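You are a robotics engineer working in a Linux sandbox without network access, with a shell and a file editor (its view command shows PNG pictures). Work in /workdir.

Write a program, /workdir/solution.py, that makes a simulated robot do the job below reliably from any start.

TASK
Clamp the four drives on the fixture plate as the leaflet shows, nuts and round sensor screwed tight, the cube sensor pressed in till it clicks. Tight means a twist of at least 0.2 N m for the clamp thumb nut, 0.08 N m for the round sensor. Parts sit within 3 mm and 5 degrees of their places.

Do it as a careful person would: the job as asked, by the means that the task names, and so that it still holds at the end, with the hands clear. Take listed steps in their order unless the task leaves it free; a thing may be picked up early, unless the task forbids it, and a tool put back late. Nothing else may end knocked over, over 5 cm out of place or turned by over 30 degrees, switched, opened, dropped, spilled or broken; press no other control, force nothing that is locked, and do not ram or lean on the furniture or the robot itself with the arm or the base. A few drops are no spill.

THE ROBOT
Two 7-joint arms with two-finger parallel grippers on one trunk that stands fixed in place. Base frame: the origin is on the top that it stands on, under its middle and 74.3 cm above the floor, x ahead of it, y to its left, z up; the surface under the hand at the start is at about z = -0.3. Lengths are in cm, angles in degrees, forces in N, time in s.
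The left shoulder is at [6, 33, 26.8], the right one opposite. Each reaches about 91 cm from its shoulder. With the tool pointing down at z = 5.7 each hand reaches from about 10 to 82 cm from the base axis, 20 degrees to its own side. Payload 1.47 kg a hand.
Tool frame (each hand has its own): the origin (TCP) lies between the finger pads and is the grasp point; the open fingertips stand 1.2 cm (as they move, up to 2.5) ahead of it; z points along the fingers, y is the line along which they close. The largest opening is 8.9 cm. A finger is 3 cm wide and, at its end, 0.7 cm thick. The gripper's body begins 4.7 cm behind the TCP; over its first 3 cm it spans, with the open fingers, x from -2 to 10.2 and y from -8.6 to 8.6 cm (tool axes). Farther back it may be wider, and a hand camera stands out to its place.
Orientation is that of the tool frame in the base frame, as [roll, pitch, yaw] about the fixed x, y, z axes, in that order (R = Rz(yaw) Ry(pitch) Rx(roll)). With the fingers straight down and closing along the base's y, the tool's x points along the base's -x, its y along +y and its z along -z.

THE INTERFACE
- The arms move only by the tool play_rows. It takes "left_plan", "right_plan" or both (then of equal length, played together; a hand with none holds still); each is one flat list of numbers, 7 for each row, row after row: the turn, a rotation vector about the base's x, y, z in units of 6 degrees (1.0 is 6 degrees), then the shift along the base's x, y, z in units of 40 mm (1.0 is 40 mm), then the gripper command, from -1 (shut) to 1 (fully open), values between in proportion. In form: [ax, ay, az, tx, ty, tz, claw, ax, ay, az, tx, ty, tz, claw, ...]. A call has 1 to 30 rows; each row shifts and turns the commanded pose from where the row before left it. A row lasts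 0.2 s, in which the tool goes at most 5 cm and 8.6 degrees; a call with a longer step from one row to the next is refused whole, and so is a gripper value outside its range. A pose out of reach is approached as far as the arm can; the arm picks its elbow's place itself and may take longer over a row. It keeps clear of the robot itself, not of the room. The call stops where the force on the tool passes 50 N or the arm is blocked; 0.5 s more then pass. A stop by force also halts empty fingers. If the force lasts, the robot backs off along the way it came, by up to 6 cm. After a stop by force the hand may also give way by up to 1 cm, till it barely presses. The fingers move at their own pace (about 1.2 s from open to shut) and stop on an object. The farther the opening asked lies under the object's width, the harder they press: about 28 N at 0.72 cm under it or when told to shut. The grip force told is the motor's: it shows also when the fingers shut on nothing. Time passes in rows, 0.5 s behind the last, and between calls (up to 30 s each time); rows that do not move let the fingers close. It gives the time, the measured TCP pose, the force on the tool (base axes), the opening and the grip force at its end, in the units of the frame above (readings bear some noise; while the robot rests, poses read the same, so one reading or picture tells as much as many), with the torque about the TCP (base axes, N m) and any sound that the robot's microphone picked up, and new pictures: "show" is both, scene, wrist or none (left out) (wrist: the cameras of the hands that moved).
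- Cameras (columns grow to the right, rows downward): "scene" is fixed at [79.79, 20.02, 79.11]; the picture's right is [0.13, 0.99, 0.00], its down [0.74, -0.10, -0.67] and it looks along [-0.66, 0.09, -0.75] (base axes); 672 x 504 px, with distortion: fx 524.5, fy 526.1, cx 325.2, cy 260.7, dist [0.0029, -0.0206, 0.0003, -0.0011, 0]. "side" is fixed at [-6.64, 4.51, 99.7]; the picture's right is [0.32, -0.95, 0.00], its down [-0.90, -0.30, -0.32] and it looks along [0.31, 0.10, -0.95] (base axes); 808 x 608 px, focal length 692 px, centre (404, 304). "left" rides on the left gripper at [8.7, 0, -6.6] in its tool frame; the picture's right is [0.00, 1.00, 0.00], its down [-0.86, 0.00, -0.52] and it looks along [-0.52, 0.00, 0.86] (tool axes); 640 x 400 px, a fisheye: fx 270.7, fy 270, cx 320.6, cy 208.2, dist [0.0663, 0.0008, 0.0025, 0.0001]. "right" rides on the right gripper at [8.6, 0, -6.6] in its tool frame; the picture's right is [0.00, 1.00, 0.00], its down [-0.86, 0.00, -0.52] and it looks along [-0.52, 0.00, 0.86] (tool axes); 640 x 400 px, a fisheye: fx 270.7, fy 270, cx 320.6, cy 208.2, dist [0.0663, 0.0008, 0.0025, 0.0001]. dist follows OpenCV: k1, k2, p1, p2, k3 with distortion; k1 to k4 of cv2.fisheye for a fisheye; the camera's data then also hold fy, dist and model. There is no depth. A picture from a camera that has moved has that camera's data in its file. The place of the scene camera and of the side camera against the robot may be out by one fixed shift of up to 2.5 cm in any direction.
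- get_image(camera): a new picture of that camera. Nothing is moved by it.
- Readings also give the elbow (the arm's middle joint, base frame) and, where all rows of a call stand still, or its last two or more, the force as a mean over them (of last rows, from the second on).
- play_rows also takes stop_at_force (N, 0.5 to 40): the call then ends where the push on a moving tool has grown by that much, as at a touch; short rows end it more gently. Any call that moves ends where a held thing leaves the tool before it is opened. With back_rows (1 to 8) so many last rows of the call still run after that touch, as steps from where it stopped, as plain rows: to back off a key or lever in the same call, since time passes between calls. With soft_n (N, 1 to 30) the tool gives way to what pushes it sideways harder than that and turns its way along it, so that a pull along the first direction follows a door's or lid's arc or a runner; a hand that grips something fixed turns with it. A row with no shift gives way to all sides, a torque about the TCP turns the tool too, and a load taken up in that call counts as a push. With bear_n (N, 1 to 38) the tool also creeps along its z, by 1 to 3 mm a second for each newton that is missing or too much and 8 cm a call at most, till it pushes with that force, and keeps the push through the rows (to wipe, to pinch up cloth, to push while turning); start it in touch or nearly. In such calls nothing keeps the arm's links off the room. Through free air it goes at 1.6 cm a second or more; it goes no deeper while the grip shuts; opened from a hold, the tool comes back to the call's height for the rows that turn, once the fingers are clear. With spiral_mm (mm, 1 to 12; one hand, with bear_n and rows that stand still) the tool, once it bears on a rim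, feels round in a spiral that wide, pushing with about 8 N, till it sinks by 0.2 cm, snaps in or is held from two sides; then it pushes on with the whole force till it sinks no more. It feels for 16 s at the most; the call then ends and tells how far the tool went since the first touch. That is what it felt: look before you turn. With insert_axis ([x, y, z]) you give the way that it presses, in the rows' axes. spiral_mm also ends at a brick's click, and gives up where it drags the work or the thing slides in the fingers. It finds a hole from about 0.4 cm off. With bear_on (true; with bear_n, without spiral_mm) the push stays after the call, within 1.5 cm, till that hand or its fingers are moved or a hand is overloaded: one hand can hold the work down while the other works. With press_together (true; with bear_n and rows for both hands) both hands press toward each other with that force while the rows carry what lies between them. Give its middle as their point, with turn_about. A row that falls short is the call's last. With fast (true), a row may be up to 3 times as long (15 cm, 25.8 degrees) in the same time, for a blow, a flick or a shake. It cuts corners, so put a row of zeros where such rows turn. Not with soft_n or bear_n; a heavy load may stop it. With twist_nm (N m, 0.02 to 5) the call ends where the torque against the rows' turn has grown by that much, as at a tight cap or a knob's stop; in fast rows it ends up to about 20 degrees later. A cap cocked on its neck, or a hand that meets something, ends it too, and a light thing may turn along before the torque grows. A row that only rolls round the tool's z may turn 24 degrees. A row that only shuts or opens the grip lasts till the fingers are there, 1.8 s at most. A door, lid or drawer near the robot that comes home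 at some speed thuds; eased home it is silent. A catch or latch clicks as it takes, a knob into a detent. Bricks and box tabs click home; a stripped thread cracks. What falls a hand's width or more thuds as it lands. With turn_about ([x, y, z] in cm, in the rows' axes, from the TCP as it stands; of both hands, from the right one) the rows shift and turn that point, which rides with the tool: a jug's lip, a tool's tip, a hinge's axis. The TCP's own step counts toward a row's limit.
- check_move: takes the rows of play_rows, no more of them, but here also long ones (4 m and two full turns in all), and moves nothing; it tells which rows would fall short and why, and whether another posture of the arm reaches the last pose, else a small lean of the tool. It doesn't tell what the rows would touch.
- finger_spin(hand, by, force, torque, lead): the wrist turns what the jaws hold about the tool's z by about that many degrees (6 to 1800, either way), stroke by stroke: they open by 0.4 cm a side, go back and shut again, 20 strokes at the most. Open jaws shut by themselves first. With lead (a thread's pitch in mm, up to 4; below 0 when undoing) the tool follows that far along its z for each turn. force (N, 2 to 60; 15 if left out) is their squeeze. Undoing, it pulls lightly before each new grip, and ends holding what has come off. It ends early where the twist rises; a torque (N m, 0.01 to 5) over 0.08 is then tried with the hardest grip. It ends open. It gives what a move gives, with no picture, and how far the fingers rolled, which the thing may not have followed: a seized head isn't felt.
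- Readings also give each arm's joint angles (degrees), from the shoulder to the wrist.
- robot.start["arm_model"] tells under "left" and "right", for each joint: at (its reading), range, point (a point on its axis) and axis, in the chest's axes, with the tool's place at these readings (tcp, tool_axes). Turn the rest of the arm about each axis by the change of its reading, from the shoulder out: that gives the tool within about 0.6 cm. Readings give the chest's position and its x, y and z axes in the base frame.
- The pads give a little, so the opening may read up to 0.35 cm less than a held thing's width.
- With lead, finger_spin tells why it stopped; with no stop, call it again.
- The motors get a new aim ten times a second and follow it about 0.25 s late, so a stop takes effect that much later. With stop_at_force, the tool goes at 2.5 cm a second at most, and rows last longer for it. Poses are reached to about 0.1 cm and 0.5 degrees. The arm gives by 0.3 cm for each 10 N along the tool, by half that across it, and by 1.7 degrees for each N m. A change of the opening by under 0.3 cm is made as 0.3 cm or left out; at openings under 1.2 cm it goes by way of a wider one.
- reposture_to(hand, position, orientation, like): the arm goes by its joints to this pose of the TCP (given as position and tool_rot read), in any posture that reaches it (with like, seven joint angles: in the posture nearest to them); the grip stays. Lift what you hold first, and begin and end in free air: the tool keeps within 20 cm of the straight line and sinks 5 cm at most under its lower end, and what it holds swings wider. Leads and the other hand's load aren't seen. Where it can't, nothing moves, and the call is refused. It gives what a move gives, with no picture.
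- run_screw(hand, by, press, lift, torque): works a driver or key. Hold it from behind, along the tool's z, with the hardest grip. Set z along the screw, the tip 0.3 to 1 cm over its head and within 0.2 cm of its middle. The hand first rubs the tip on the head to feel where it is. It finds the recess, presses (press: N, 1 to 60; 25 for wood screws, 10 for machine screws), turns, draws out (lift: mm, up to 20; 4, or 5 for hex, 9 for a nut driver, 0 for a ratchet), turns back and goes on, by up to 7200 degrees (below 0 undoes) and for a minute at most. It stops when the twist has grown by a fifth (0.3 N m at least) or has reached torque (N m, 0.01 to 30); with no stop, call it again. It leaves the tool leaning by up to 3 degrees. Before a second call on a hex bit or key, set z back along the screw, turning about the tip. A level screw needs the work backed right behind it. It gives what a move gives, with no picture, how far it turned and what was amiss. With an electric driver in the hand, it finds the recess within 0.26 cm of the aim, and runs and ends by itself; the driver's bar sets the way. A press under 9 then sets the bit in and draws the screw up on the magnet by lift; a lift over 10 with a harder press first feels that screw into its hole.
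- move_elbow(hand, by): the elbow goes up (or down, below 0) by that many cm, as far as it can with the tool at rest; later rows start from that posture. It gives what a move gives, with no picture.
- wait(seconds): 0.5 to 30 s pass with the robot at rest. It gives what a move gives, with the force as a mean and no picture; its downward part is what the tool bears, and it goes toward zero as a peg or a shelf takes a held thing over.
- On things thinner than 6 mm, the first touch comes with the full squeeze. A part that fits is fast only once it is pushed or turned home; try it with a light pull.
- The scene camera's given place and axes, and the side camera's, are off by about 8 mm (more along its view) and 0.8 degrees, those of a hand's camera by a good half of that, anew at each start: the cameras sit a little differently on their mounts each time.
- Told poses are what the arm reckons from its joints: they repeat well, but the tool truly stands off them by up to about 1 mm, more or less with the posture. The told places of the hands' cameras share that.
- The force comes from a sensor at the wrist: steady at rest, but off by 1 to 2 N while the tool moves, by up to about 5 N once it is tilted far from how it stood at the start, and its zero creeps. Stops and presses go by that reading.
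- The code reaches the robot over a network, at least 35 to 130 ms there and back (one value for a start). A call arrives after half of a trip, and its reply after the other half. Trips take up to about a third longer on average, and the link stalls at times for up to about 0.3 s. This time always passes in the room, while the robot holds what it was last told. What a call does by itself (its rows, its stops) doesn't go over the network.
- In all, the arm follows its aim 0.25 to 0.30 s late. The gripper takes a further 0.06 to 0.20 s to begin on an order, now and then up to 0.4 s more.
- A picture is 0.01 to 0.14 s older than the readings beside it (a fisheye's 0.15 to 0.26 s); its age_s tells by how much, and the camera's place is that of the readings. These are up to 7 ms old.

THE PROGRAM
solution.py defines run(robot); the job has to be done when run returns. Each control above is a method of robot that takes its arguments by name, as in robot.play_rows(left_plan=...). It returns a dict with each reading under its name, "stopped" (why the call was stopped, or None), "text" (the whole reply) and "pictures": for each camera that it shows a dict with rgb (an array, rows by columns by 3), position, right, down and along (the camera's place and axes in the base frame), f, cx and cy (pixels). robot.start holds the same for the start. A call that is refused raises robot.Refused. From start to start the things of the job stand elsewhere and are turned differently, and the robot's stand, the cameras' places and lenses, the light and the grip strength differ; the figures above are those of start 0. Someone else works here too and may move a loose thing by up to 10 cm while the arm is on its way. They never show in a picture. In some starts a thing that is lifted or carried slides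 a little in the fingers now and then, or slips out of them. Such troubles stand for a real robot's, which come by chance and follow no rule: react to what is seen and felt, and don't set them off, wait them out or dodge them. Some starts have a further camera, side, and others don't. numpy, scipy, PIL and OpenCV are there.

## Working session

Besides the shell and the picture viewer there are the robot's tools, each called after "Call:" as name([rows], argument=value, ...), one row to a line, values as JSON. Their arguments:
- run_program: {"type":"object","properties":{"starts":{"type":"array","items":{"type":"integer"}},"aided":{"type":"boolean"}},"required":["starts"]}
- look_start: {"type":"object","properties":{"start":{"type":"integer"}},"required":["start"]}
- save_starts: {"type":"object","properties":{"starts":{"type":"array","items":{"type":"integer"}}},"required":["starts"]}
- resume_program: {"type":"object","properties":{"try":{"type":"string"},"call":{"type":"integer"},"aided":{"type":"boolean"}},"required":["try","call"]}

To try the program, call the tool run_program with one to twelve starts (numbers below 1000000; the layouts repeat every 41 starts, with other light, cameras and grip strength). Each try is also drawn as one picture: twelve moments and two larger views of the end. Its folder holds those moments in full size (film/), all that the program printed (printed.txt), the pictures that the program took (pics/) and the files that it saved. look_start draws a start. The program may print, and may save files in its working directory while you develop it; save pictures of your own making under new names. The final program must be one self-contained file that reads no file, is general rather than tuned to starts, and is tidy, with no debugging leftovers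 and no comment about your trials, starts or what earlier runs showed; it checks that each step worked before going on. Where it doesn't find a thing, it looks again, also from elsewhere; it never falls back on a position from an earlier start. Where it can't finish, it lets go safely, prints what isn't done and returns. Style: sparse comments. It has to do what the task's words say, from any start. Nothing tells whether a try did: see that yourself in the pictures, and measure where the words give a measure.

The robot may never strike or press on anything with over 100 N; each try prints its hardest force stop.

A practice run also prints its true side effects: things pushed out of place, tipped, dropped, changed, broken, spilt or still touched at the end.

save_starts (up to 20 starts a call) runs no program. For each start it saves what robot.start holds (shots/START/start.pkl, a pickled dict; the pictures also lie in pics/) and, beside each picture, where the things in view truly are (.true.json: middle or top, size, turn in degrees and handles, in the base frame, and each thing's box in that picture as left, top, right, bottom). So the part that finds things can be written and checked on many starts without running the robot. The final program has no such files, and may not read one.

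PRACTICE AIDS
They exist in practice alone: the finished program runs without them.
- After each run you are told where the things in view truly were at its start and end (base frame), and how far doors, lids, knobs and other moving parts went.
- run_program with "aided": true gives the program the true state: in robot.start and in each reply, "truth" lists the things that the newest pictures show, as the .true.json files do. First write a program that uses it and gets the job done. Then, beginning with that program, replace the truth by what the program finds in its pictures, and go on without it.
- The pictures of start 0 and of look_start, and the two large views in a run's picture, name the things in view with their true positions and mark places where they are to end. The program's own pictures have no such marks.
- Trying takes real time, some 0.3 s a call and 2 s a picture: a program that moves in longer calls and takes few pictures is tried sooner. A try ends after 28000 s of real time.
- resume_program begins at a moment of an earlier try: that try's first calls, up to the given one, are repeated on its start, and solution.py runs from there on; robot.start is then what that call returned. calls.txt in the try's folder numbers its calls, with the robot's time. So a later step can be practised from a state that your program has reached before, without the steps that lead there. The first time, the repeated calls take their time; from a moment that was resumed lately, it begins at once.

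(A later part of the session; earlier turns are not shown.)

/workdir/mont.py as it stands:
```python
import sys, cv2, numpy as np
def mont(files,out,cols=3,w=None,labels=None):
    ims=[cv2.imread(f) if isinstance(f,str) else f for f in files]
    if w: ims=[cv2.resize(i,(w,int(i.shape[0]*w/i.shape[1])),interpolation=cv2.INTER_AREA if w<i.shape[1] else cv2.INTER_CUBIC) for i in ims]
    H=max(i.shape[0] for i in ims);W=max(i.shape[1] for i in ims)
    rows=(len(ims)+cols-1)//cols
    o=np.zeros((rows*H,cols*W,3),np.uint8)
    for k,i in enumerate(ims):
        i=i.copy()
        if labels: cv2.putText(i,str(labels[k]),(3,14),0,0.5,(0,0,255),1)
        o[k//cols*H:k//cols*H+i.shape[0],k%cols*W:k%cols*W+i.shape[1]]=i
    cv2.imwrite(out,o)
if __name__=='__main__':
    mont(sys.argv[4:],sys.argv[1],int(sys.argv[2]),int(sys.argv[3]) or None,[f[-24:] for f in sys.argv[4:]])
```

Call:
run_program(starts=[145,146,147,148,149,150,151,152,153,154,155,156])

```text
start 145: the program ran to its end; ended at 1380 s after 707 calls; force stops 0; side effects: none; picture: runs/043_start145/film.png
truly, at the start (base frame, cm): fixture plate middle [16.2, 16.9, 5.2], turned -87.0 degrees; comb block middle [28.2, 14.0, 1.1], turned -94.0 degrees; comb block middle [40.3, 10.9, 1.1], turned 75.0 degrees; red test drive middle [23.2, 32.4, 3.7], turned -91.0 degrees; yellow test drive middle [23.3, 37.6, 3.7], turned -91.0 degrees; blue test drive middle [23.2, 29.8, 3.7], turned -91.0 degrees; green test drive middle [23.3, 35.0, 3.7], turned -91.0 degrees; spacer sleeve middle [21.8, 2.0, 3.8], turned -83.0 degrees; spacer sleeve middle [22.4, -3.6, 3.8], turned -83.0 degrees; clamp bar middle [34.3, 18.3, 0.4], turned -89.0 degrees; clamp thumb nut middle [8.6,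 -0.9, 1.1], turned -107.0 degrees; clamp thumb nut middle [40.7, -8.6, 0.5], turned 97.0 degrees; round sensor middle [34.1, -2.9, 0.4], turned 126.0 degrees; cube sensor middle [28.6, -4.1, 0.4], turned 165.0 degrees; drive fixture leaflet middle [54.5, 15.2, 12.9], turned -91.0 degrees; memory strip middle [24.3, -14.7, 1.7], turned -1.0 degrees
truly, at the end (base frame, cm): fixture plate middle [16.1, 16.9, 5.2], turned -87.0 degrees; comb block middle [11.2, 16.6, 2.4], turned -87.0 degrees; comb block middle [21.0, 17.1, 2.4], turned 93.0 degrees; red test drive middle [15.9, 20.7, 5.2], turned -87.0 degrees; yellow test drive middle [16.1, 18.1, 5.2], turned -87.0 degrees; blue test drive middle [16.1, 15.6, 5.2], turned -87.0 degrees; green test drive middle [16.2, 13.0, 5.2], turned -87.0 degrees; spacer sleeve middle [15.8, 24.0, 5.0], turned -55.0 degrees; spacer sleeve middle [16.5, 9.7, 5.0], turned -87.0 degrees; clamp bar middle [16.1, 16.9, 9.5], turned -87.0 degrees; clamp thumb nut middle [10.5, 4.4, 0.5], turned 65.0 degrees; clamp thumb nut middle [15.8, 24.1, 10.8], turned 55.0 degrees; round sensor middle [11.3, 9.3, 3.6], turned -111.0 degrees; cube sensor middle [28.6, -4.1, 0.4], turned 165.0 degrees
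Trying again: the second thumb nut slipped out of the fingers.
Trying again: no hand can get at the second thumb nut.
Trying again: no hand can get at the second thumb nut.
Trying again: no hand can get at the second thumb nut.
Trying again: no hand can get at the second thumb nut.
Trying again: the fingers did not close on the second thumb nut.
Trying again: no hand can get at the second thumb nut.
Trying again: no hand can get at the second thumb nut.
Trying again: no hand can get at the second thumb nut.
Trying again: no hand can get at the second thumb nut.
Stopping: no hand can get at the second thumb nut.
Not done: second thumb nut, cube sensor.

start 146: the program ran to its end; ended at 1595 s after 737 calls; force stops 0; side effects: none; picture: runs/043_start146/film.png
truly, at the start (base frame, cm): fixture plate middle [28.9, 24.7, 4.8], turned -86.0 degrees; comb block middle [44.0, 22.2, 0.7], turned 58.0 degrees; comb block middle [46.1, 10.4, 0.7], turned 73.0 degrees; red test drive middle [30.6, 40.3, 3.3], turned -81.0 degrees; yellow test drive middle [29.8, 45.4, 3.3], turned -81.0 degrees; blue test drive middle [31.0, 37.7, 3.3], turned -81.0 degrees; green test drive middle [30.2, 42.9, 3.3], turned -81.0 degrees; spacer sleeve middle [38.5, 10.3, 3.4], turned -86.0 degrees; spacer sleeve middle [38.9, 4.7, 3.4], turned -86.0 degrees; clamp bar middle [40.6, 39.4, 0.0], turned 96.0 degrees; clamp thumb nut middle [8.9, 7.3, 0.1], turned -178.0 degrees; clamp thumb nut middle [28.7, 5.3, 0.7], turned 104.0 degrees; round sensor middle [10.5, 2.1, 0.0], turned 138.0 degrees; cube sensor middle [16.4, 18.5, 0.0], turned 33.0 degrees; memory strip middle [33.3, -5.3, 1.3], turned 4.0 degrees; memory strip middle [33.5, -7.7, 1.3],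 turned 4.0 degrees
truly, at the end (base frame, cm): fixture plate middle [28.7, 24.6, 4.8], turned -87.0 degrees; comb block middle [23.8, 24.2, 2.0], turned -87.0 degrees; comb block middle [33.6, 24.7, 2.0], turned 93.0 degrees; red test drive middle [28.5, 28.3, 4.8], turned -87.0 degrees; yellow test drive middle [28.6, 25.7, 4.8], turned -87.0 degrees; blue test drive middle [28.7, 23.1, 4.8], turned -87.0 degrees; green test drive middle [28.9, 20.6, 4.8], turned -87.0 degrees; spacer sleeve middle [28.3, 31.8, 4.6], turned -102.0 degrees; spacer sleeve middle [29.1, 17.3, 4.6], turned -88.0 degrees; clamp bar middle [28.8, 24.5, 9.1], turned 93.0 degrees; clamp thumb nut middle [29.1, 17.4, 10.4], turned 166.0 degrees; clamp thumb nut middle [28.3, 31.7, 10.4], turned 89.0 degrees; round sensor middle [23.9, 16.9, 3.1], turned 52.0 degrees; cube sensor middle [28.8, 24.5, 10.6], turned -87.0 degrees
Trying again: the second comb is no longer where it was.
Trying again: the clamp bar slipped out of the fingers.
The fixture is built.

start 147: the program ran to its end; ended at 1305 s after 569 calls; force stops 0; side effects: none; picture: runs/043_start147/film.png
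truly, at the start (base frame, cm): fixture plate middle [21.9, 12.0, 5.1], turned -49.0 degrees; comb block middle [47.1, 30.5, 1.0], turned 6.0 degrees; comb block middle [46.9, -0.3, 1.0], turned 88.0 degrees; red test drive middle [32.0, 28.7, 3.6], turned -95.0 degrees; yellow test drive middle [32.5, 33.9, 3.6], turned -95.0 degrees; blue test drive middle [31.8, 26.1, 3.6], turned -95.0 degrees; green test drive middle [32.3, 31.3, 3.6], turned -95.0 degrees; spacer sleeve middle [37.5, -5.9, 3.8], turned -91.0 degrees; spacer sleeve middle [37.4, -11.5, 3.8], turned -91.0 degrees; clamp bar middle [40.3, 10.4, 0.3], turned -79.0 degrees; clamp thumb nut middle [44.3, -9.4, 0.5], turned 144.0 degrees; clamp thumb nut middle [32.2, -6.1, 1.1], turned 111.0 degrees; round sensor middle [41.7, -1.1, 0.3], turned 38.0 degrees; cube sensor middle [42.8, -15.7, 0.3], turned 48.0 degrees; drive fixture leaflet middle [60.6, 2.9, 12.8], turned -94.0 degrees; peg board middle [31.2, -8.5, 0.6], turned -91.0 degrees
truly, at the end (base frame, cm): fixture plate middle [21.9, 12.0, 5.1], turned -50.0 degrees; comb block middle [18.3, 8.8, 2.3], turned -50.0 degrees; comb block middle [25.7, 15.1, 2.3], turned 130.0 degrees; red test drive middle [19.6, 14.9, 5.1], turned -50.0 degrees; yellow test drive middle [21.2, 12.9, 5.1], turned -50.0 degrees; blue test drive middle [22.9, 10.9, 5.1], turned -50.0 degrees; green test drive middle [24.5, 9.0, 5.1], turned -50.0 degrees; spacer sleeve middle [17.3, 17.4, 5.0], turned -74.0 degrees; spacer sleeve middle [26.5, 6.5, 5.0], turned -83.0 degrees; clamp bar middle [22.0, 12.0, 9.4], turned -50.0 degrees; clamp thumb nut middle [26.6, 6.5, 10.8], turned 99.0 degrees; clamp thumb nut middle [17.3, 17.5, 10.8], turned 88.0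 degrees; round sensor middle [22.7, 2.9, 3.5], turned 59.0 degrees; cube sensor middle [22.0, 12.0, 10.9], turned -140.0 degrees
The fixture is built.

start 148: the program ran to its end; ended at 1362 s after 620 calls; force stops 0; side effects: none; picture: runs/043_start148/film.png
truly, at the start (base frame, cm): fixture plate middle [31.3, 17.3, 5.6], turned -95.0 degrees; comb block middle [50.1, 22.6, 1.5], turned 83.0 degrees; comb block middle [41.1, 34.4, 1.5], turned -6.0 degrees; red test drive middle [27.3, 34.8, 4.1], turned -88.0 degrees; yellow test drive middle [27.2, 40.0, 4.1], turned -88.0 degrees; blue test drive middle [27.4, 32.2, 4.1], turned -88.0 degrees; green test drive middle [27.2, 37.4, 4.1], turned -88.0 degrees; spacer sleeve middle [37.3, 0.5, 4.2], turned -88.0 degrees; spacer sleeve middle [37.5, -5.1, 4.2], turned -88.0 degrees; clamp bar middle [43.7, 14.4, 0.8], turned -103.0 degrees; clamp thumb nut middle [18.9, 18.7, 0.9], turned 148.0 degrees; clamp thumb nut middle [16.7, 6.7, 0.9], turned 148.0 degrees; round sensor middle [49.3, 1.4, 0.8], turned -116.0 degrees; cube sensor middle [49.0, -1.8, 0.8], turned 154.0 degrees; drive fixture leaflet middle [64.6, 14.3, 13.2], turned -96.0 degrees; peg board middle [31.2, -2.5, 1.1], turned -88.0 degrees
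truly, at the end (base frame, cm): fixture plate middle [31.2, 17.0, 5.6], turned -95.0 degrees; comb block middle [36.1, 16.6, 2.8], turned 85.0 degrees; comb block middle [26.3, 17.4, 2.8], turned -94.0 degrees; red test drive middle [31.5, 20.8, 5.6], turned -95.0 degrees; yellow test drive middle [31.3, 18.2, 5.6], turned -95.0 degrees; blue test drive middle [31.1, 15.6, 5.6], turned -95.0 degrees; green test drive middle [30.9, 13.1, 5.6], turned -95.0 degrees; spacer sleeve middle [31.7, 24.2, 5.4], turned -100.0 degrees; spacer sleeve middle [30.6, 9.8, 5.4], turned -101.0 degrees; clamp bar middle [31.2, 17.1, 9.9], turned -95.0 degrees; clamp thumb nut middle [31.8, 24.2, 11.2], turned 114.0 degrees; clamp thumb nut middle [30.6, 9.9, 11.2], turned 118.0 degrees; round sensor middle [25.4, 10.1, 3.9], turned 120.0 degrees; cube sensor middle [31.2, 17.1, 11.4], turned -95.0 degrees
Trying again: the first comb slipped out of the fingers.
Trying again: the red drive slipped out of the fingers.
The fixture is built.

start 149: the program ran to its end; ended at 1365 s after 651 calls; force stops 0; side effects: none; picture: runs/043_start149/film.png
truly, at the start (base frame, cm): fixture plate middle [27.7, 17.9, 5.6], turned -85.0 degrees; comb block middle [35.7, 36.1, 1.5], turned 177.0 degrees; comb block middle [47.5, 15.8, 1.5], turned 98.0 degrees; red test drive middle [22.0, 34.1, 4.1], turned -78.0 degrees; yellow test drive middle [20.9, 39.2, 4.1], turned -78.0 degrees; blue test drive middle [22.6, 31.6, 4.1], turned -78.0 degrees; green test drive middle [21.4, 36.6, 4.1], turned -78.0 degrees; spacer sleeve middle [32.8, 4.5, 4.2], turned -87.0 degrees; spacer sleeve middle [33.1, -1.1, 4.2], turned -87.0 degrees; clamp bar middle [40.4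, 19.2, 0.8], turned -88.0 degrees; clamp thumb nut middle [41.5, 0.1, 0.9], turned 126.0 degrees; clamp thumb nut middle [47.9, 0.7, 0.9], turned -46.0 degrees; round sensor middle [20.3, -0.7, 1.4], turned -39.0 degrees; cube sensor middle [13.6, 20.0, 0.8], turned 133.0 degrees; peg board middle [26.7, 1.4, 1.1], turned -87.0 degrees; memory strip middle [32.8, -12.0, 2.1], turned 5.0 degrees
truly, at the end (base frame, cm): fixture plate middle [27.7, 17.9, 5.6], turned -85.0 degrees; comb block middle [22.9, 17.4, 2.8], turned -85.0 degrees; comb block middle [32.5, 18.2, 2.8], turned 95.0 degrees; red test drive middle [27.4, 21.6, 5.6], turned -85.0 degrees; yellow test drive middle [27.6, 19.0, 5.6], turned -85.0 degrees; blue test drive middle [27.8, 16.5, 5.6], turned -85.0 degrees; green test drive middle [28.0, 13.9, 5.6], turned -85.0 degrees; spacer sleeve middle [27.2, 25.0, 5.4], turned -84.0 degrees; spacer sleeve middle [28.4, 10.7, 5.4], turned -90.0 degrees; clamp bar middle [27.8, 17.9, 9.9], turned -85.0 degrees; clamp thumb nut middle [27.1, 25.0, 11.2], turned 120.0 degrees; clamp thumb nut middle [28.3, 10.7, 11.2], turned -84.0 degrees; round sensor middle [23.2, 10.1, 3.9], turned 166.0 degrees; cube sensor middle [27.8, 17.9, 11.4], turned -85.0 degrees
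The fixture is built.

start 150: the program ran to its end; ended at 1405 s after 644 calls; force stops 0; side effects: none; picture: runs/043_start150/film.png
truly, at the start (base frame, cm): fixture plate middle [18.0, 18.8, 4.7], turned -12.0 degrees; comb block middle [44.7, 17.4, 0.6], turned 109.0 degrees; comb block middle [36.4, 40.1, 0.6], turned 22.0 degrees; red test drive middle [23.2, 35.2, 3.2], turned -77.0 degrees; yellow test drive middle [22.0, 40.3, 3.2], turned -77.0 degrees; blue test drive middle [23.8, 32.7, 3.2], turned -77.0 degrees; green test drive middle [22.6, 37.7, 3.2], turned -77.0 degrees; spacer sleeve middle [35.8, 6.8, 3.4], turned -83.0 degrees; spacer sleeve middle [36.4, 1.3, 3.4], turned -83.0 degrees; clamp bar middle [37.0, 21.0, 0.0], turned -91.0 degrees; clamp thumb nut middle [32.2, 13.0, 0.1], turned -93.0 degrees; clamp thumb nut middle [7.6, -5.7, 0.1], turned -45.0 degrees; round sensor middle [45.4, 5.2, 0.0], turned 46.0 degrees; cube sensor middle [14.3, -5.0, -0.1], turned 18.0 degrees; peg board middle [29.9, 3.3, 0.2], turned -83.0 degrees; drive fixture leaflet middle [57.6, 24.5, 12.4], turned -83.0 degrees
truly, at the end (base frame, cm): fixture plate middle [18.0, 18.8, 4.7], turned -13.0 degrees; comb block middle [19.0, 23.6, 1.9], turned 168.0 degrees; comb block middle [16.9, 14.0, 1.9], turned -12.0 degrees; red test drive middle [14.1, 19.6, 4.7], turned -12.0 degrees; yellow test drive middle [16.7, 19.1, 4.7], turned -13.0 degrees; blue test drive middle [19.3, 18.6, 4.7], turned -13.0 degrees; green test drive middle [21.8, 18.0, 4.7], turned -12.0 degrees; spacer sleeve middle [10.9, 20.3, 4.6], turned -127.0 degrees; spacer sleeve middle [25.0, 17.2, 4.6], turned -79.0 degrees; clamp bar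 middle [18.0, 18.8, 9.1], turned -12.0 degrees; clamp thumb nut middle [10.9, 20.4, 10.4], turned -84.0 degrees; clamp thumb nut middle [25.0, 17.2, 10.4], turned -71.0 degrees; round sensor middle [24.1, 12.1, 3.1], turned -174.0 degrees; cube sensor middle [18.0, 18.8, 10.5], turned 168.0 degrees
The fixture is built.

start 151: the program ran to its end; ended at 1298 s after 587 calls; force stops 0; side effects: none; picture: runs/043_start151/film.png
truly, at the start (base frame, cm): fixture plate middle [22.3, 22.0, 4.8], turned 83.0 degrees; comb block middle [48.5, 32.7, 0.7], turned 94.0 degrees; comb block middle [45.6, 5.4, 0.7], turned -102.0 degrees; red test drive middle [26.0, 39.1, 3.3], turned -88.0 degrees; yellow test drive middle [25.8, 44.3, 3.3], turned -88.0 degrees; blue test drive middle [26.1, 36.5, 3.3], turned -88.0 degrees; green test drive middle [25.9, 41.7, 3.3], turned -88.0 degrees; spacer sleeve middle [38.1, 5.9, 3.4], turned -84.0 degrees; spacer sleeve middle [38.7, 0.4, 3.4], turned -84.0 degrees; clamp bar middle [42.4, 24.4, 0.0], turned -83.0 degrees; clamp thumb nut middle [39.0, 42.3, 0.1], turned 124.0 degrees; clamp thumb nut middle [34.2, 18.4, 0.1], turned -166.0 degrees; round sensor middle [20.2, 8.4, 0.0], turned -149.0 degrees; cube sensor middle [34.3, 4.3, 0.6], turned 14.0 degrees; peg board middle [32.2, 2.5, 0.3], turned -84.0 degrees; memory strip middle [33.8, -7.9, 1.3], turned 3.0 degrees
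truly, at the end (base frame, cm): fixture plate middle [22.2, 21.9, 4.8], turned 84.0 degrees; comb block middle [27.0, 21.5, 2.0], turned 84.0 degrees; comb block middle [17.3, 22.5, 2.0], turned -96.0 degrees; red test drive middle [21.6, 18.1, 4.8], turned 84.0 degrees; yellow test drive middle [22.1, 20.7, 4.8], turned 83.0 degrees; blue test drive middle [22.2, 23.3, 4.8], turned 84.0 degrees; green test drive middle [22.5, 25.8, 4.8], turned 84.0 degrees; spacer sleeve middle [21.4, 14.8, 4.6], turned -94.0 degrees; spacer sleeve middle [22.9, 29.1, 4.6], turned -97.0 degrees; clamp bar middle [22.1, 21.9, 9.1], turned -96.0 degrees; clamp thumb nut middle [23.0, 29.1, 10.4], turned 111.0 degrees; clamp thumb nut middle [21.4, 14.8, 10.4], turned 139.0 degrees; round sensor middle [28.2, 28.7, 3.1], turned 72.0 degrees; cube sensor middle [22.1, 21.9, 10.6], turned 84.0 degrees
The fixture is built.

start 152: the program ran to its end; ended at 1592 s after 760 calls; force stops 0; side effects: none; picture: runs/043_start152/film.png
truly, at the start (base frame, cm): fixture plate middle [26.3, 20.8, 5.4], turned -90.0 degrees; comb block middle [43.9, 39.7, 1.3], turned -96.0 degrees; comb block middle [44.9, 11.1, 1.3], turned 98.0 degrees; red test drive middle [29.7, 38.3, 3.9], turned -95.0 degrees; yellow test drive middle [30.2, 43.4, 3.9], turned -95.0 degrees; blue test drive middle [29.4, 35.7, 3.9], turned -95.0 degrees; green test drive middle [29.9, 40.9, 3.9], turned -95.0 degrees; spacer sleeve middle [36.6, 4.7, 4.1], turned -88.0 degrees; spacer sleeve middle [36.8, -0.9, 4.1], turned -88.0 degrees; clamp bar middle [38.8, 20.0, 0.6], turned -91.0 degrees; clamp thumb nut middle [15.1, 16.0, 0.8], turned -56.0 degrees; clamp thumb nut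 middle [15.8, 23.3, 0.8], turned 106.0 degrees; round sensor middle [41.5, 2.1, 0.6], turned 40.0 degrees; cube sensor middle [5.1, 6.5, 0.6], turned 4.0 degrees; drive holder middle [29.8, 39.6, 1.0], turned -95.0 degrees; peg board middle [30.5, 1.7, 0.9], turned -88.0 degrees
truly, at the end (base frame, cm): fixture plate middle [26.3, 20.7, 5.4], turned -90.0 degrees; comb block middle [21.4, 20.7, 2.6], turned -89.0 degrees; comb block middle [31.1, 20.8, 2.6], turned 91.0 degrees; red test drive middle [26.2, 24.7, 5.4], turned -89.0 degrees; yellow test drive middle [26.2, 22.0, 5.4], turned -89.0 degrees; blue test drive middle [26.3, 19.4, 5.4], turned -90.0 degrees; green test drive middle [26.3, 16.9, 5.4], turned -89.0 degrees; spacer sleeve middle [26.2, 28.0, 5.3], turned -91.0 degrees; spacer sleeve middle [26.3, 13.5, 5.3], turned -92.0 degrees; clamp bar middle [26.2, 20.8, 9.7], turned -90.0 degrees; clamp thumb nut middle [26.3, 13.5, 11.1], turned -75.0 degrees; clamp thumb nut middle [26.2, 27.9, 11.1], turned 47.0 degrees; round sensor middle [21.1, 13.3, 3.8], turned 179.0 degrees; cube sensor middle [26.2, 20.8, 11.2], turned 0.0 degrees
Trying again: the first comb is no longer where it was.
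Trying again: the first thumb nut slipped out of the fingers.
The fixture is built.

start 153: the program ran to its end; ended at 1458 s after 664 calls; force stops 0; side effects: none; picture: runs/043_start153/film.png
truly, at the start (base frame, cm): fixture plate middle [27.0, 20.8, 5.4], turned -89.0 degrees; comb block middle [44.6, 31.9, 1.3], turned 70.0 degrees; comb block middle [43.3, 17.6, 1.3], turned 86.0 degrees; red test drive middle [28.8, 38.1, 3.9], turned -82.0 degrees; yellow test drive middle [28.1, 43.3, 3.9], turned -82.0 degrees; blue test drive middle [29.2, 35.5, 3.9], turned -82.0 degrees; green test drive middle [28.4, 40.7, 3.9], turned -82.0 degrees; spacer sleeve middle [38.3, 3.8, 4.1], turned -103.0 degrees; spacer sleeve middle [37.0, -1.6, 4.1], turned -103.0 degrees; clamp bar middle [38.3, 20.7, 0.6], turned -89.0 degrees; clamp thumb nut middle [7.5, 4.3, 0.8], turned -110.0 degrees; clamp thumb nut middle [16.5, 10.0, 0.8], turned 133.0 degrees; round sensor middle [7.1, 16.3, 0.7], turned -21.0 degrees; cube sensor middle [44.9, 3.5, 0.6], turned 7.0 degrees; peg board middle [31.6, 2.6, 0.9], turned -103.0 degrees; drive fixture leaflet middle [59.3, 21.3, 13.1], turned -89.0 degrees
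truly, at the end (base frame, cm): fixture plate middle [27.0, 20.7, 5.4], turned -89.0 degrees; comb block middle [22.1, 20.5, 2.6], turned -89.0 degrees; comb block middle [31.9, 20.7, 2.6], turned 91.0 degrees; red test drive middle [27.0, 24.5, 5.4], turned -89.0 degrees; yellow test drive middle [27.0, 21.9, 5.4], turned -89.0 degrees; blue test drive middle [26.9, 19.3, 5.4], turned -89.0 degrees; green test drive middle [27.0, 16.7, 5.4], turned -89.0 degrees; spacer sleeve middle [26.9, 27.8, 5.3], turned -86.0 degrees; spacer sleeve middle [27.2, 13.4, 5.3], turned -90.0 degrees; clamp bar middle [27.1, 20.6, 9.7], turned -89.0 degrees; clamp thumb nut middle [27.1, 13.5, 11.1], turned -172.0 degrees; clamp thumb nut middle [26.9, 27.9, 11.1], turned 110.0 degrees; round sensor middle [21.9, 13.2, 3.8], turned -61.0 degrees; cube sensor middle [27.1, 20.6, 11.2], turned -89.0 degrees
Trying again: the round sensor is no longer where it was.
The fixture is built.

start 154: the program ran to its end; ended at 1318 s after 553 calls; force stops 0; side effects: none; picture: runs/043_start154/film.png
truly, at the start (base frame, cm): fixture plate middle [30.4, 12.3, 5.2], turned -92.0 degrees; comb block middle [13.1, 20.3, 1.1], turned 104.0 degrees; comb block middle [47.5, -3.7, 1.1], turned 103.0 degrees; red test drive middle [31.7, 29.1, 3.7], turned -95.0 degrees; yellow test drive middle [32.2, 34.3, 3.7], turned -95.0 degrees; blue test drive middle [31.5, 26.5, 3.7], turned -95.0 degrees; green test drive middle [32.0, 31.7, 3.7], turned -95.0 degrees; spacer sleeve middle [39.9, -2.8, 3.8], turned -90.0 degrees; spacer sleeve middle [39.9, -8.4, 3.8], turned -90.0 degrees; clamp bar middle [46.7, 21.8, 0.4], turned 79.0 degrees; clamp thumb nut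 middle [32.7, -9.7, 1.1], turned -74.0 degrees; clamp thumb nut middle [46.8, -12.8, 0.5], turned -91.0 degrees; round sensor middle [17.1, -9.5, 0.4], turned 115.0 degrees; cube sensor middle [12.2, 5.0, 0.4], turned 60.0 degrees; drive fixture leaflet middle [62.2, 10.1, 12.8], turned -94.0 degrees; drive holder middle [31.8, 30.4, 0.8], turned -95.0 degrees
truly, at the end (base frame, cm): fixture plate middle [30.4, 12.4, 5.2], turned -92.0 degrees; comb block middle [25.5, 12.6, 2.4], turned -92.0 degrees; comb block middle [35.3, 12.1, 2.4], turned 88.0 degrees; red test drive middle [30.6, 16.3, 5.2], turned -93.0 degrees; yellow test drive middle [30.4, 13.6, 5.2], turned -93.0 degrees; blue test drive middle [30.4, 11.0, 5.2], turned -93.0 degrees; green test drive middle [30.3, 8.4, 5.2], turned -93.0 degrees; spacer sleeve middle [30.7, 19.5, 5.0], turned -95.0 degrees; spacer sleeve middle [30.1, 5.2, 5.0], turned -87.0 degrees; clamp bar middle [30.5, 12.4, 9.5], turned 88.0 degrees; clamp thumb nut middle [30.7, 19.6, 10.8], turned -95.0 degrees; clamp thumb nut middle [30.1, 5.2, 10.8], turned -116.0 degrees; round sensor middle [24.9, 5.2, 3.5], turned 50.0 degrees; cube sensor middle [30.5, 12.4, 11.0], turned -2.0 degrees
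Trying again: the second comb is no longer where it was.
The fixture is built.

start 155: the program ran to its end; ended at 1460 s after 679 calls; force stops 0; side effects: none; picture: runs/043_start155/film.png
truly, at the start (base frame, cm): fixture plate middle [27.7, 14.5, 5.5], turned -94.0 degrees; comb block middle [44.3, 32.6, 1.4], turned 122.0 degrees; comb block middle [46.1, 15.5, 1.4], turned 75.0 degrees; red test drive middle [27.4, 29.7, 4.0], turned -91.0 degrees; yellow test drive middle [27.5, 34.9, 4.0], turned -91.0 degrees; blue test drive middle [27.3, 27.1, 4.0], turned -91.0 degrees; green test drive middle [27.4, 32.3, 4.0], turned -91.0 degrees; spacer sleeve middle [32.1, -0.7, 4.1], turned -79.0 degrees; spacer sleeve middle [33.2, -6.1, 4.1], turned -79.0 degrees; clamp bar middle [37.9, 13.3, 0.7], turned -92.0 degrees; clamp thumb nut middle [41.1, 1.3, 0.8], turned -2.0 degrees; clamp thumb nut middle [12.2, 7.4, 0.8], turned -90.0 degrees; round sensor middle [37.1, -3.7, 0.7], turned -20.0 degrees; cube sensor middle [16.4, 20.9, 0.7], turned 147.0 degrees; drive fixture leaflet middle [59.3, 13.0, 13.1], turned -94.0 degrees; peg board middle [26.5, -4.6, 1.0], turned -79.0 degrees
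truly, at the end (base frame, cm): fixture plate middle [27.8, 14.4, 5.5], turned -94.0 degrees; comb block middle [32.7, 14.0, 2.7], turned 86.0 degrees; comb block middle [22.9, 14.7, 2.7], turned -94.0 degrees; red test drive middle [28.1, 18.3, 5.5], turned -94.0 degrees; yellow test drive middle [27.9, 15.6, 5.5], turned -94.0 degrees; blue test drive middle [27.8, 13.1, 5.5], turned -94.0 degrees; green test drive middle [27.5, 10.5, 5.5], turned -94.0 degrees; spacer sleeve middle [28.3, 21.5, 5.3], turned -57.0 degrees; spacer sleeve middle [27.3, 7.2, 5.3], turned -57.0 degrees; clamp bar middle [27.8, 14.4, 9.8], turned -94.0 degrees; clamp thumb nut middle [28.2, 21.6, 11.1], turned -13.0 degrees; clamp thumb nut middle [27.3, 7.2, 11.1], turned -111.0 degrees; round sensor middle [22.1, 7.4, 3.8], turned -5.0 degrees; cube sensor middle [27.8, 14.4, 11.3], turned -93.0 degrees
The fixture is built.

start 156: the program ran to its end; ended at 1743 s after 839 calls; force stops 0; side effects: none; picture: runs/043_start156/film.png
truly, at the start (base frame, cm): fixture plate middle [21.5, 14.0, 4.9], turned 4.0 degrees; comb block middle [42.2, 32.5, 0.8], turned 146.0 degrees; comb block middle [48.7, 9.3, 0.8], turned 91.0 degrees; red test drive middle [24.9, 30.4, 3.4], turned -89.0 degrees; yellow test drive middle [24.8, 35.6, 3.4], turned -89.0 degrees; blue test drive middle [25.0, 27.8, 3.4], turned -89.0 degrees; green test drive middle [24.8, 33.0, 3.4], turned -89.0 degrees; spacer sleeve middle [36.1, -2.2, 3.5], turned -86.0 degrees; spacer sleeve middle [36.5, -7.8, 3.5], turned -86.0 degrees; clamp bar middle [43.1, 18.0, 0.1], turned 88.0 degrees; clamp thumb nut middle [43.8, -2.9, 0.2], turned 48.0 degrees; clamp thumb nut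 middle [35.3, 11.6, 0.2], turned 3.0 degrees; round sensor middle [37.4, 6.0, 0.1], turned 133.0 degrees; cube sensor middle [36.2, 24.4, 0.1], turned -83.0 degrees; drive fixture leaflet middle [61.8, 10.3, 12.6], turned -91.0 degrees; peg board middle [30.1, -5.4, 0.4], turned -86.0 degrees
truly, at the end (base frame, cm): fixture plate middle [18.1, 10.6, 4.9], turned -8.0 degrees; comb block middle [18.8, 15.5, 2.1], turned 172.0 degrees; comb block middle [17.5, 5.8, 2.1], turned -7.0 degrees; red test drive middle [14.2, 11.1, 4.9], turned -8.0 degrees; yellow test drive middle [16.7, 10.9, 4.9], turned -8.0 degrees; blue test drive middle [19.3, 10.5, 4.9], turned -8.0 degrees; green test drive middle [22.0, 10.2, 4.9], turned -8.0 degrees; spacer sleeve middle [11.0, 11.6, 4.7], turned -70.0 degrees; spacer sleeve middle [25.3, 9.6, 4.7], turned -101.0 degrees; clamp bar middle [18.1, 10.6, 9.2], turned -8.0 degrees; clamp thumb nut middle [25.3, 9.6, 11.2], turned 13.0 degrees; clamp thumb nut middle [11.0, 11.6, 10.5], turned -14.0 degrees; round sensor middle [24.7, 4.4, 3.3], turned -92.0 degrees; cube sensor middle [36.2, 24.4, 0.1], turned -83.0 degrees
Trying again: the right arm does not reach [29. 14. 17.].
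Trying again: the second thumb nut is stuck.
Trying again: the second thumb nut is stuck.
Trying again: no hand can get at the second thumb nut.
Trying again: the second thumb nut is not to be seen.
Trying again: the second thumb nut is not to be seen.
Trying again: the second thumb nut is not to be seen.
Trying again: the second thumb nut is not to be seen.
Trying again: the second thumb nut is not to be seen.
Trying again: the second thumb nut is not to be seen.
Stopping: the second thumb nut is not to be seen.
Not done: second thumb nut, cube sensor.
```

```bash
cd /workdir && cp solution.py solution_043_clean.py; ls runs/043_start156 runs/043_start145; cat rp.py; cat crop.py; wc -l runs/043_start156/calls.txt; tail -5 runs/043_start156/calls.txt | cut -c1-300
```

```text
runs/043_start145:
calls.txt
film
film.png
pics
printed.txt
solution.py

runs/043_start156:
calls.txt
film
film.png
pics
printed.txt
solution.py
from dv import *
import json
# rebuild views of a clean run from its pictures alone
def replay(run):
    path='runs/'+run
    J=Job(Rb);H={h.name:h for h in J.hands};R=J.hands[0].readings
    def cam(p): return pose(p['position'],Rotation.from_matrix(np.c_[p['right'],p['down'],p['along']]).as_matrix())
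    M={h:inv(H[h].pose)@cam(Rb.start['pictures'][h]) for h in HANDS}
    calls=[int(l.split()[0]) for l in open(path+'/calls.txt') if 'get_image' in l]
    fs=dict(zip(calls,sorted((f for f in glob.glob(path+'/pics/*.png') if '/000_' not in f),key=lambda f:int(f.split('/')[-1].split('_')[0]))))
    def view(n,opening=8.88):
        f=fs[n];p=json.load(open(f[:-3]+'json'));p['rgb']=cv2.imread(f)[...,::-1].copy()
        h='left' if 'left' in os.path.basename(f) else 'right';T=cam(p)@inv(M[h]);a=H[h]
        Q=a.arm.solve(T);R[a.other.name+'_joint angles']=PARKED
        R[h+'_joint angles']=Q[np.argmin(np.abs(Q[:,2])+np.abs(Q[:,4]))] if len(Q) else PARKED
        R[h+'_position'],R[h+'_tool_rot'],R[h+'_gripper_width']=T[:3,3],Rotation.from_matrix(T[:3,:3]).as_euler('xyz',degrees=True),opening
        return View(p,a)
    S=J.scout;it=iter(calls)
    S.tour=lambda:[view(next(it)) for _ in range(12)];S.circle=lambda p:[view(next(it)) for _ in range(4)]
    S.survey()
    return J,view
import glob,cv2,json,sys,numpy as np
from mont import mont
run=sys.argv[1];Pt=np.array(eval(sys.argv[2]),float);ns=list(map(int,sys.argv[3:]))
calls=[int(l.split()[0]) for l in open(f'runs/{run}/calls.txt') if 'get_image' in l]
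fs=sorted((f for f in glob.glob(f'runs/{run}/pics/*.png') if '/000_' not in f),key=lambda f:int(f.split('/')[-1].split('_')[0]))
M=dict(zip(calls,fs));ims=[]
for n in ns:
    f=M[n];j=json.load(open(f[:-3]+'json'))
    P=Pt-np.array(j['position']);R=np.array([j['right'],j['down'],j['along']]);c=R@P
    r=np.hypot(*c[:2]);th=np.arctan2(r,c[2]);td=th*(1+.0663*th*th)
    u=j['cx']+j['f']*td*c[0]/r;v=j['cy']+j['f']*td*c[1]/r
    ims.append(cv2.getRectSubPix(cv2.imread(f),(170,140),(float(u),float(v))))
mont(ims,'v/a.png',4,340,ns)
835 runs/043_start156/calls.txt
831 1716.7 s reposture_to
832 1717.8 s wait
833 1717.8 s get_image
834 1740.4 s reposture_to
835 1742.7 s reposture_to
```

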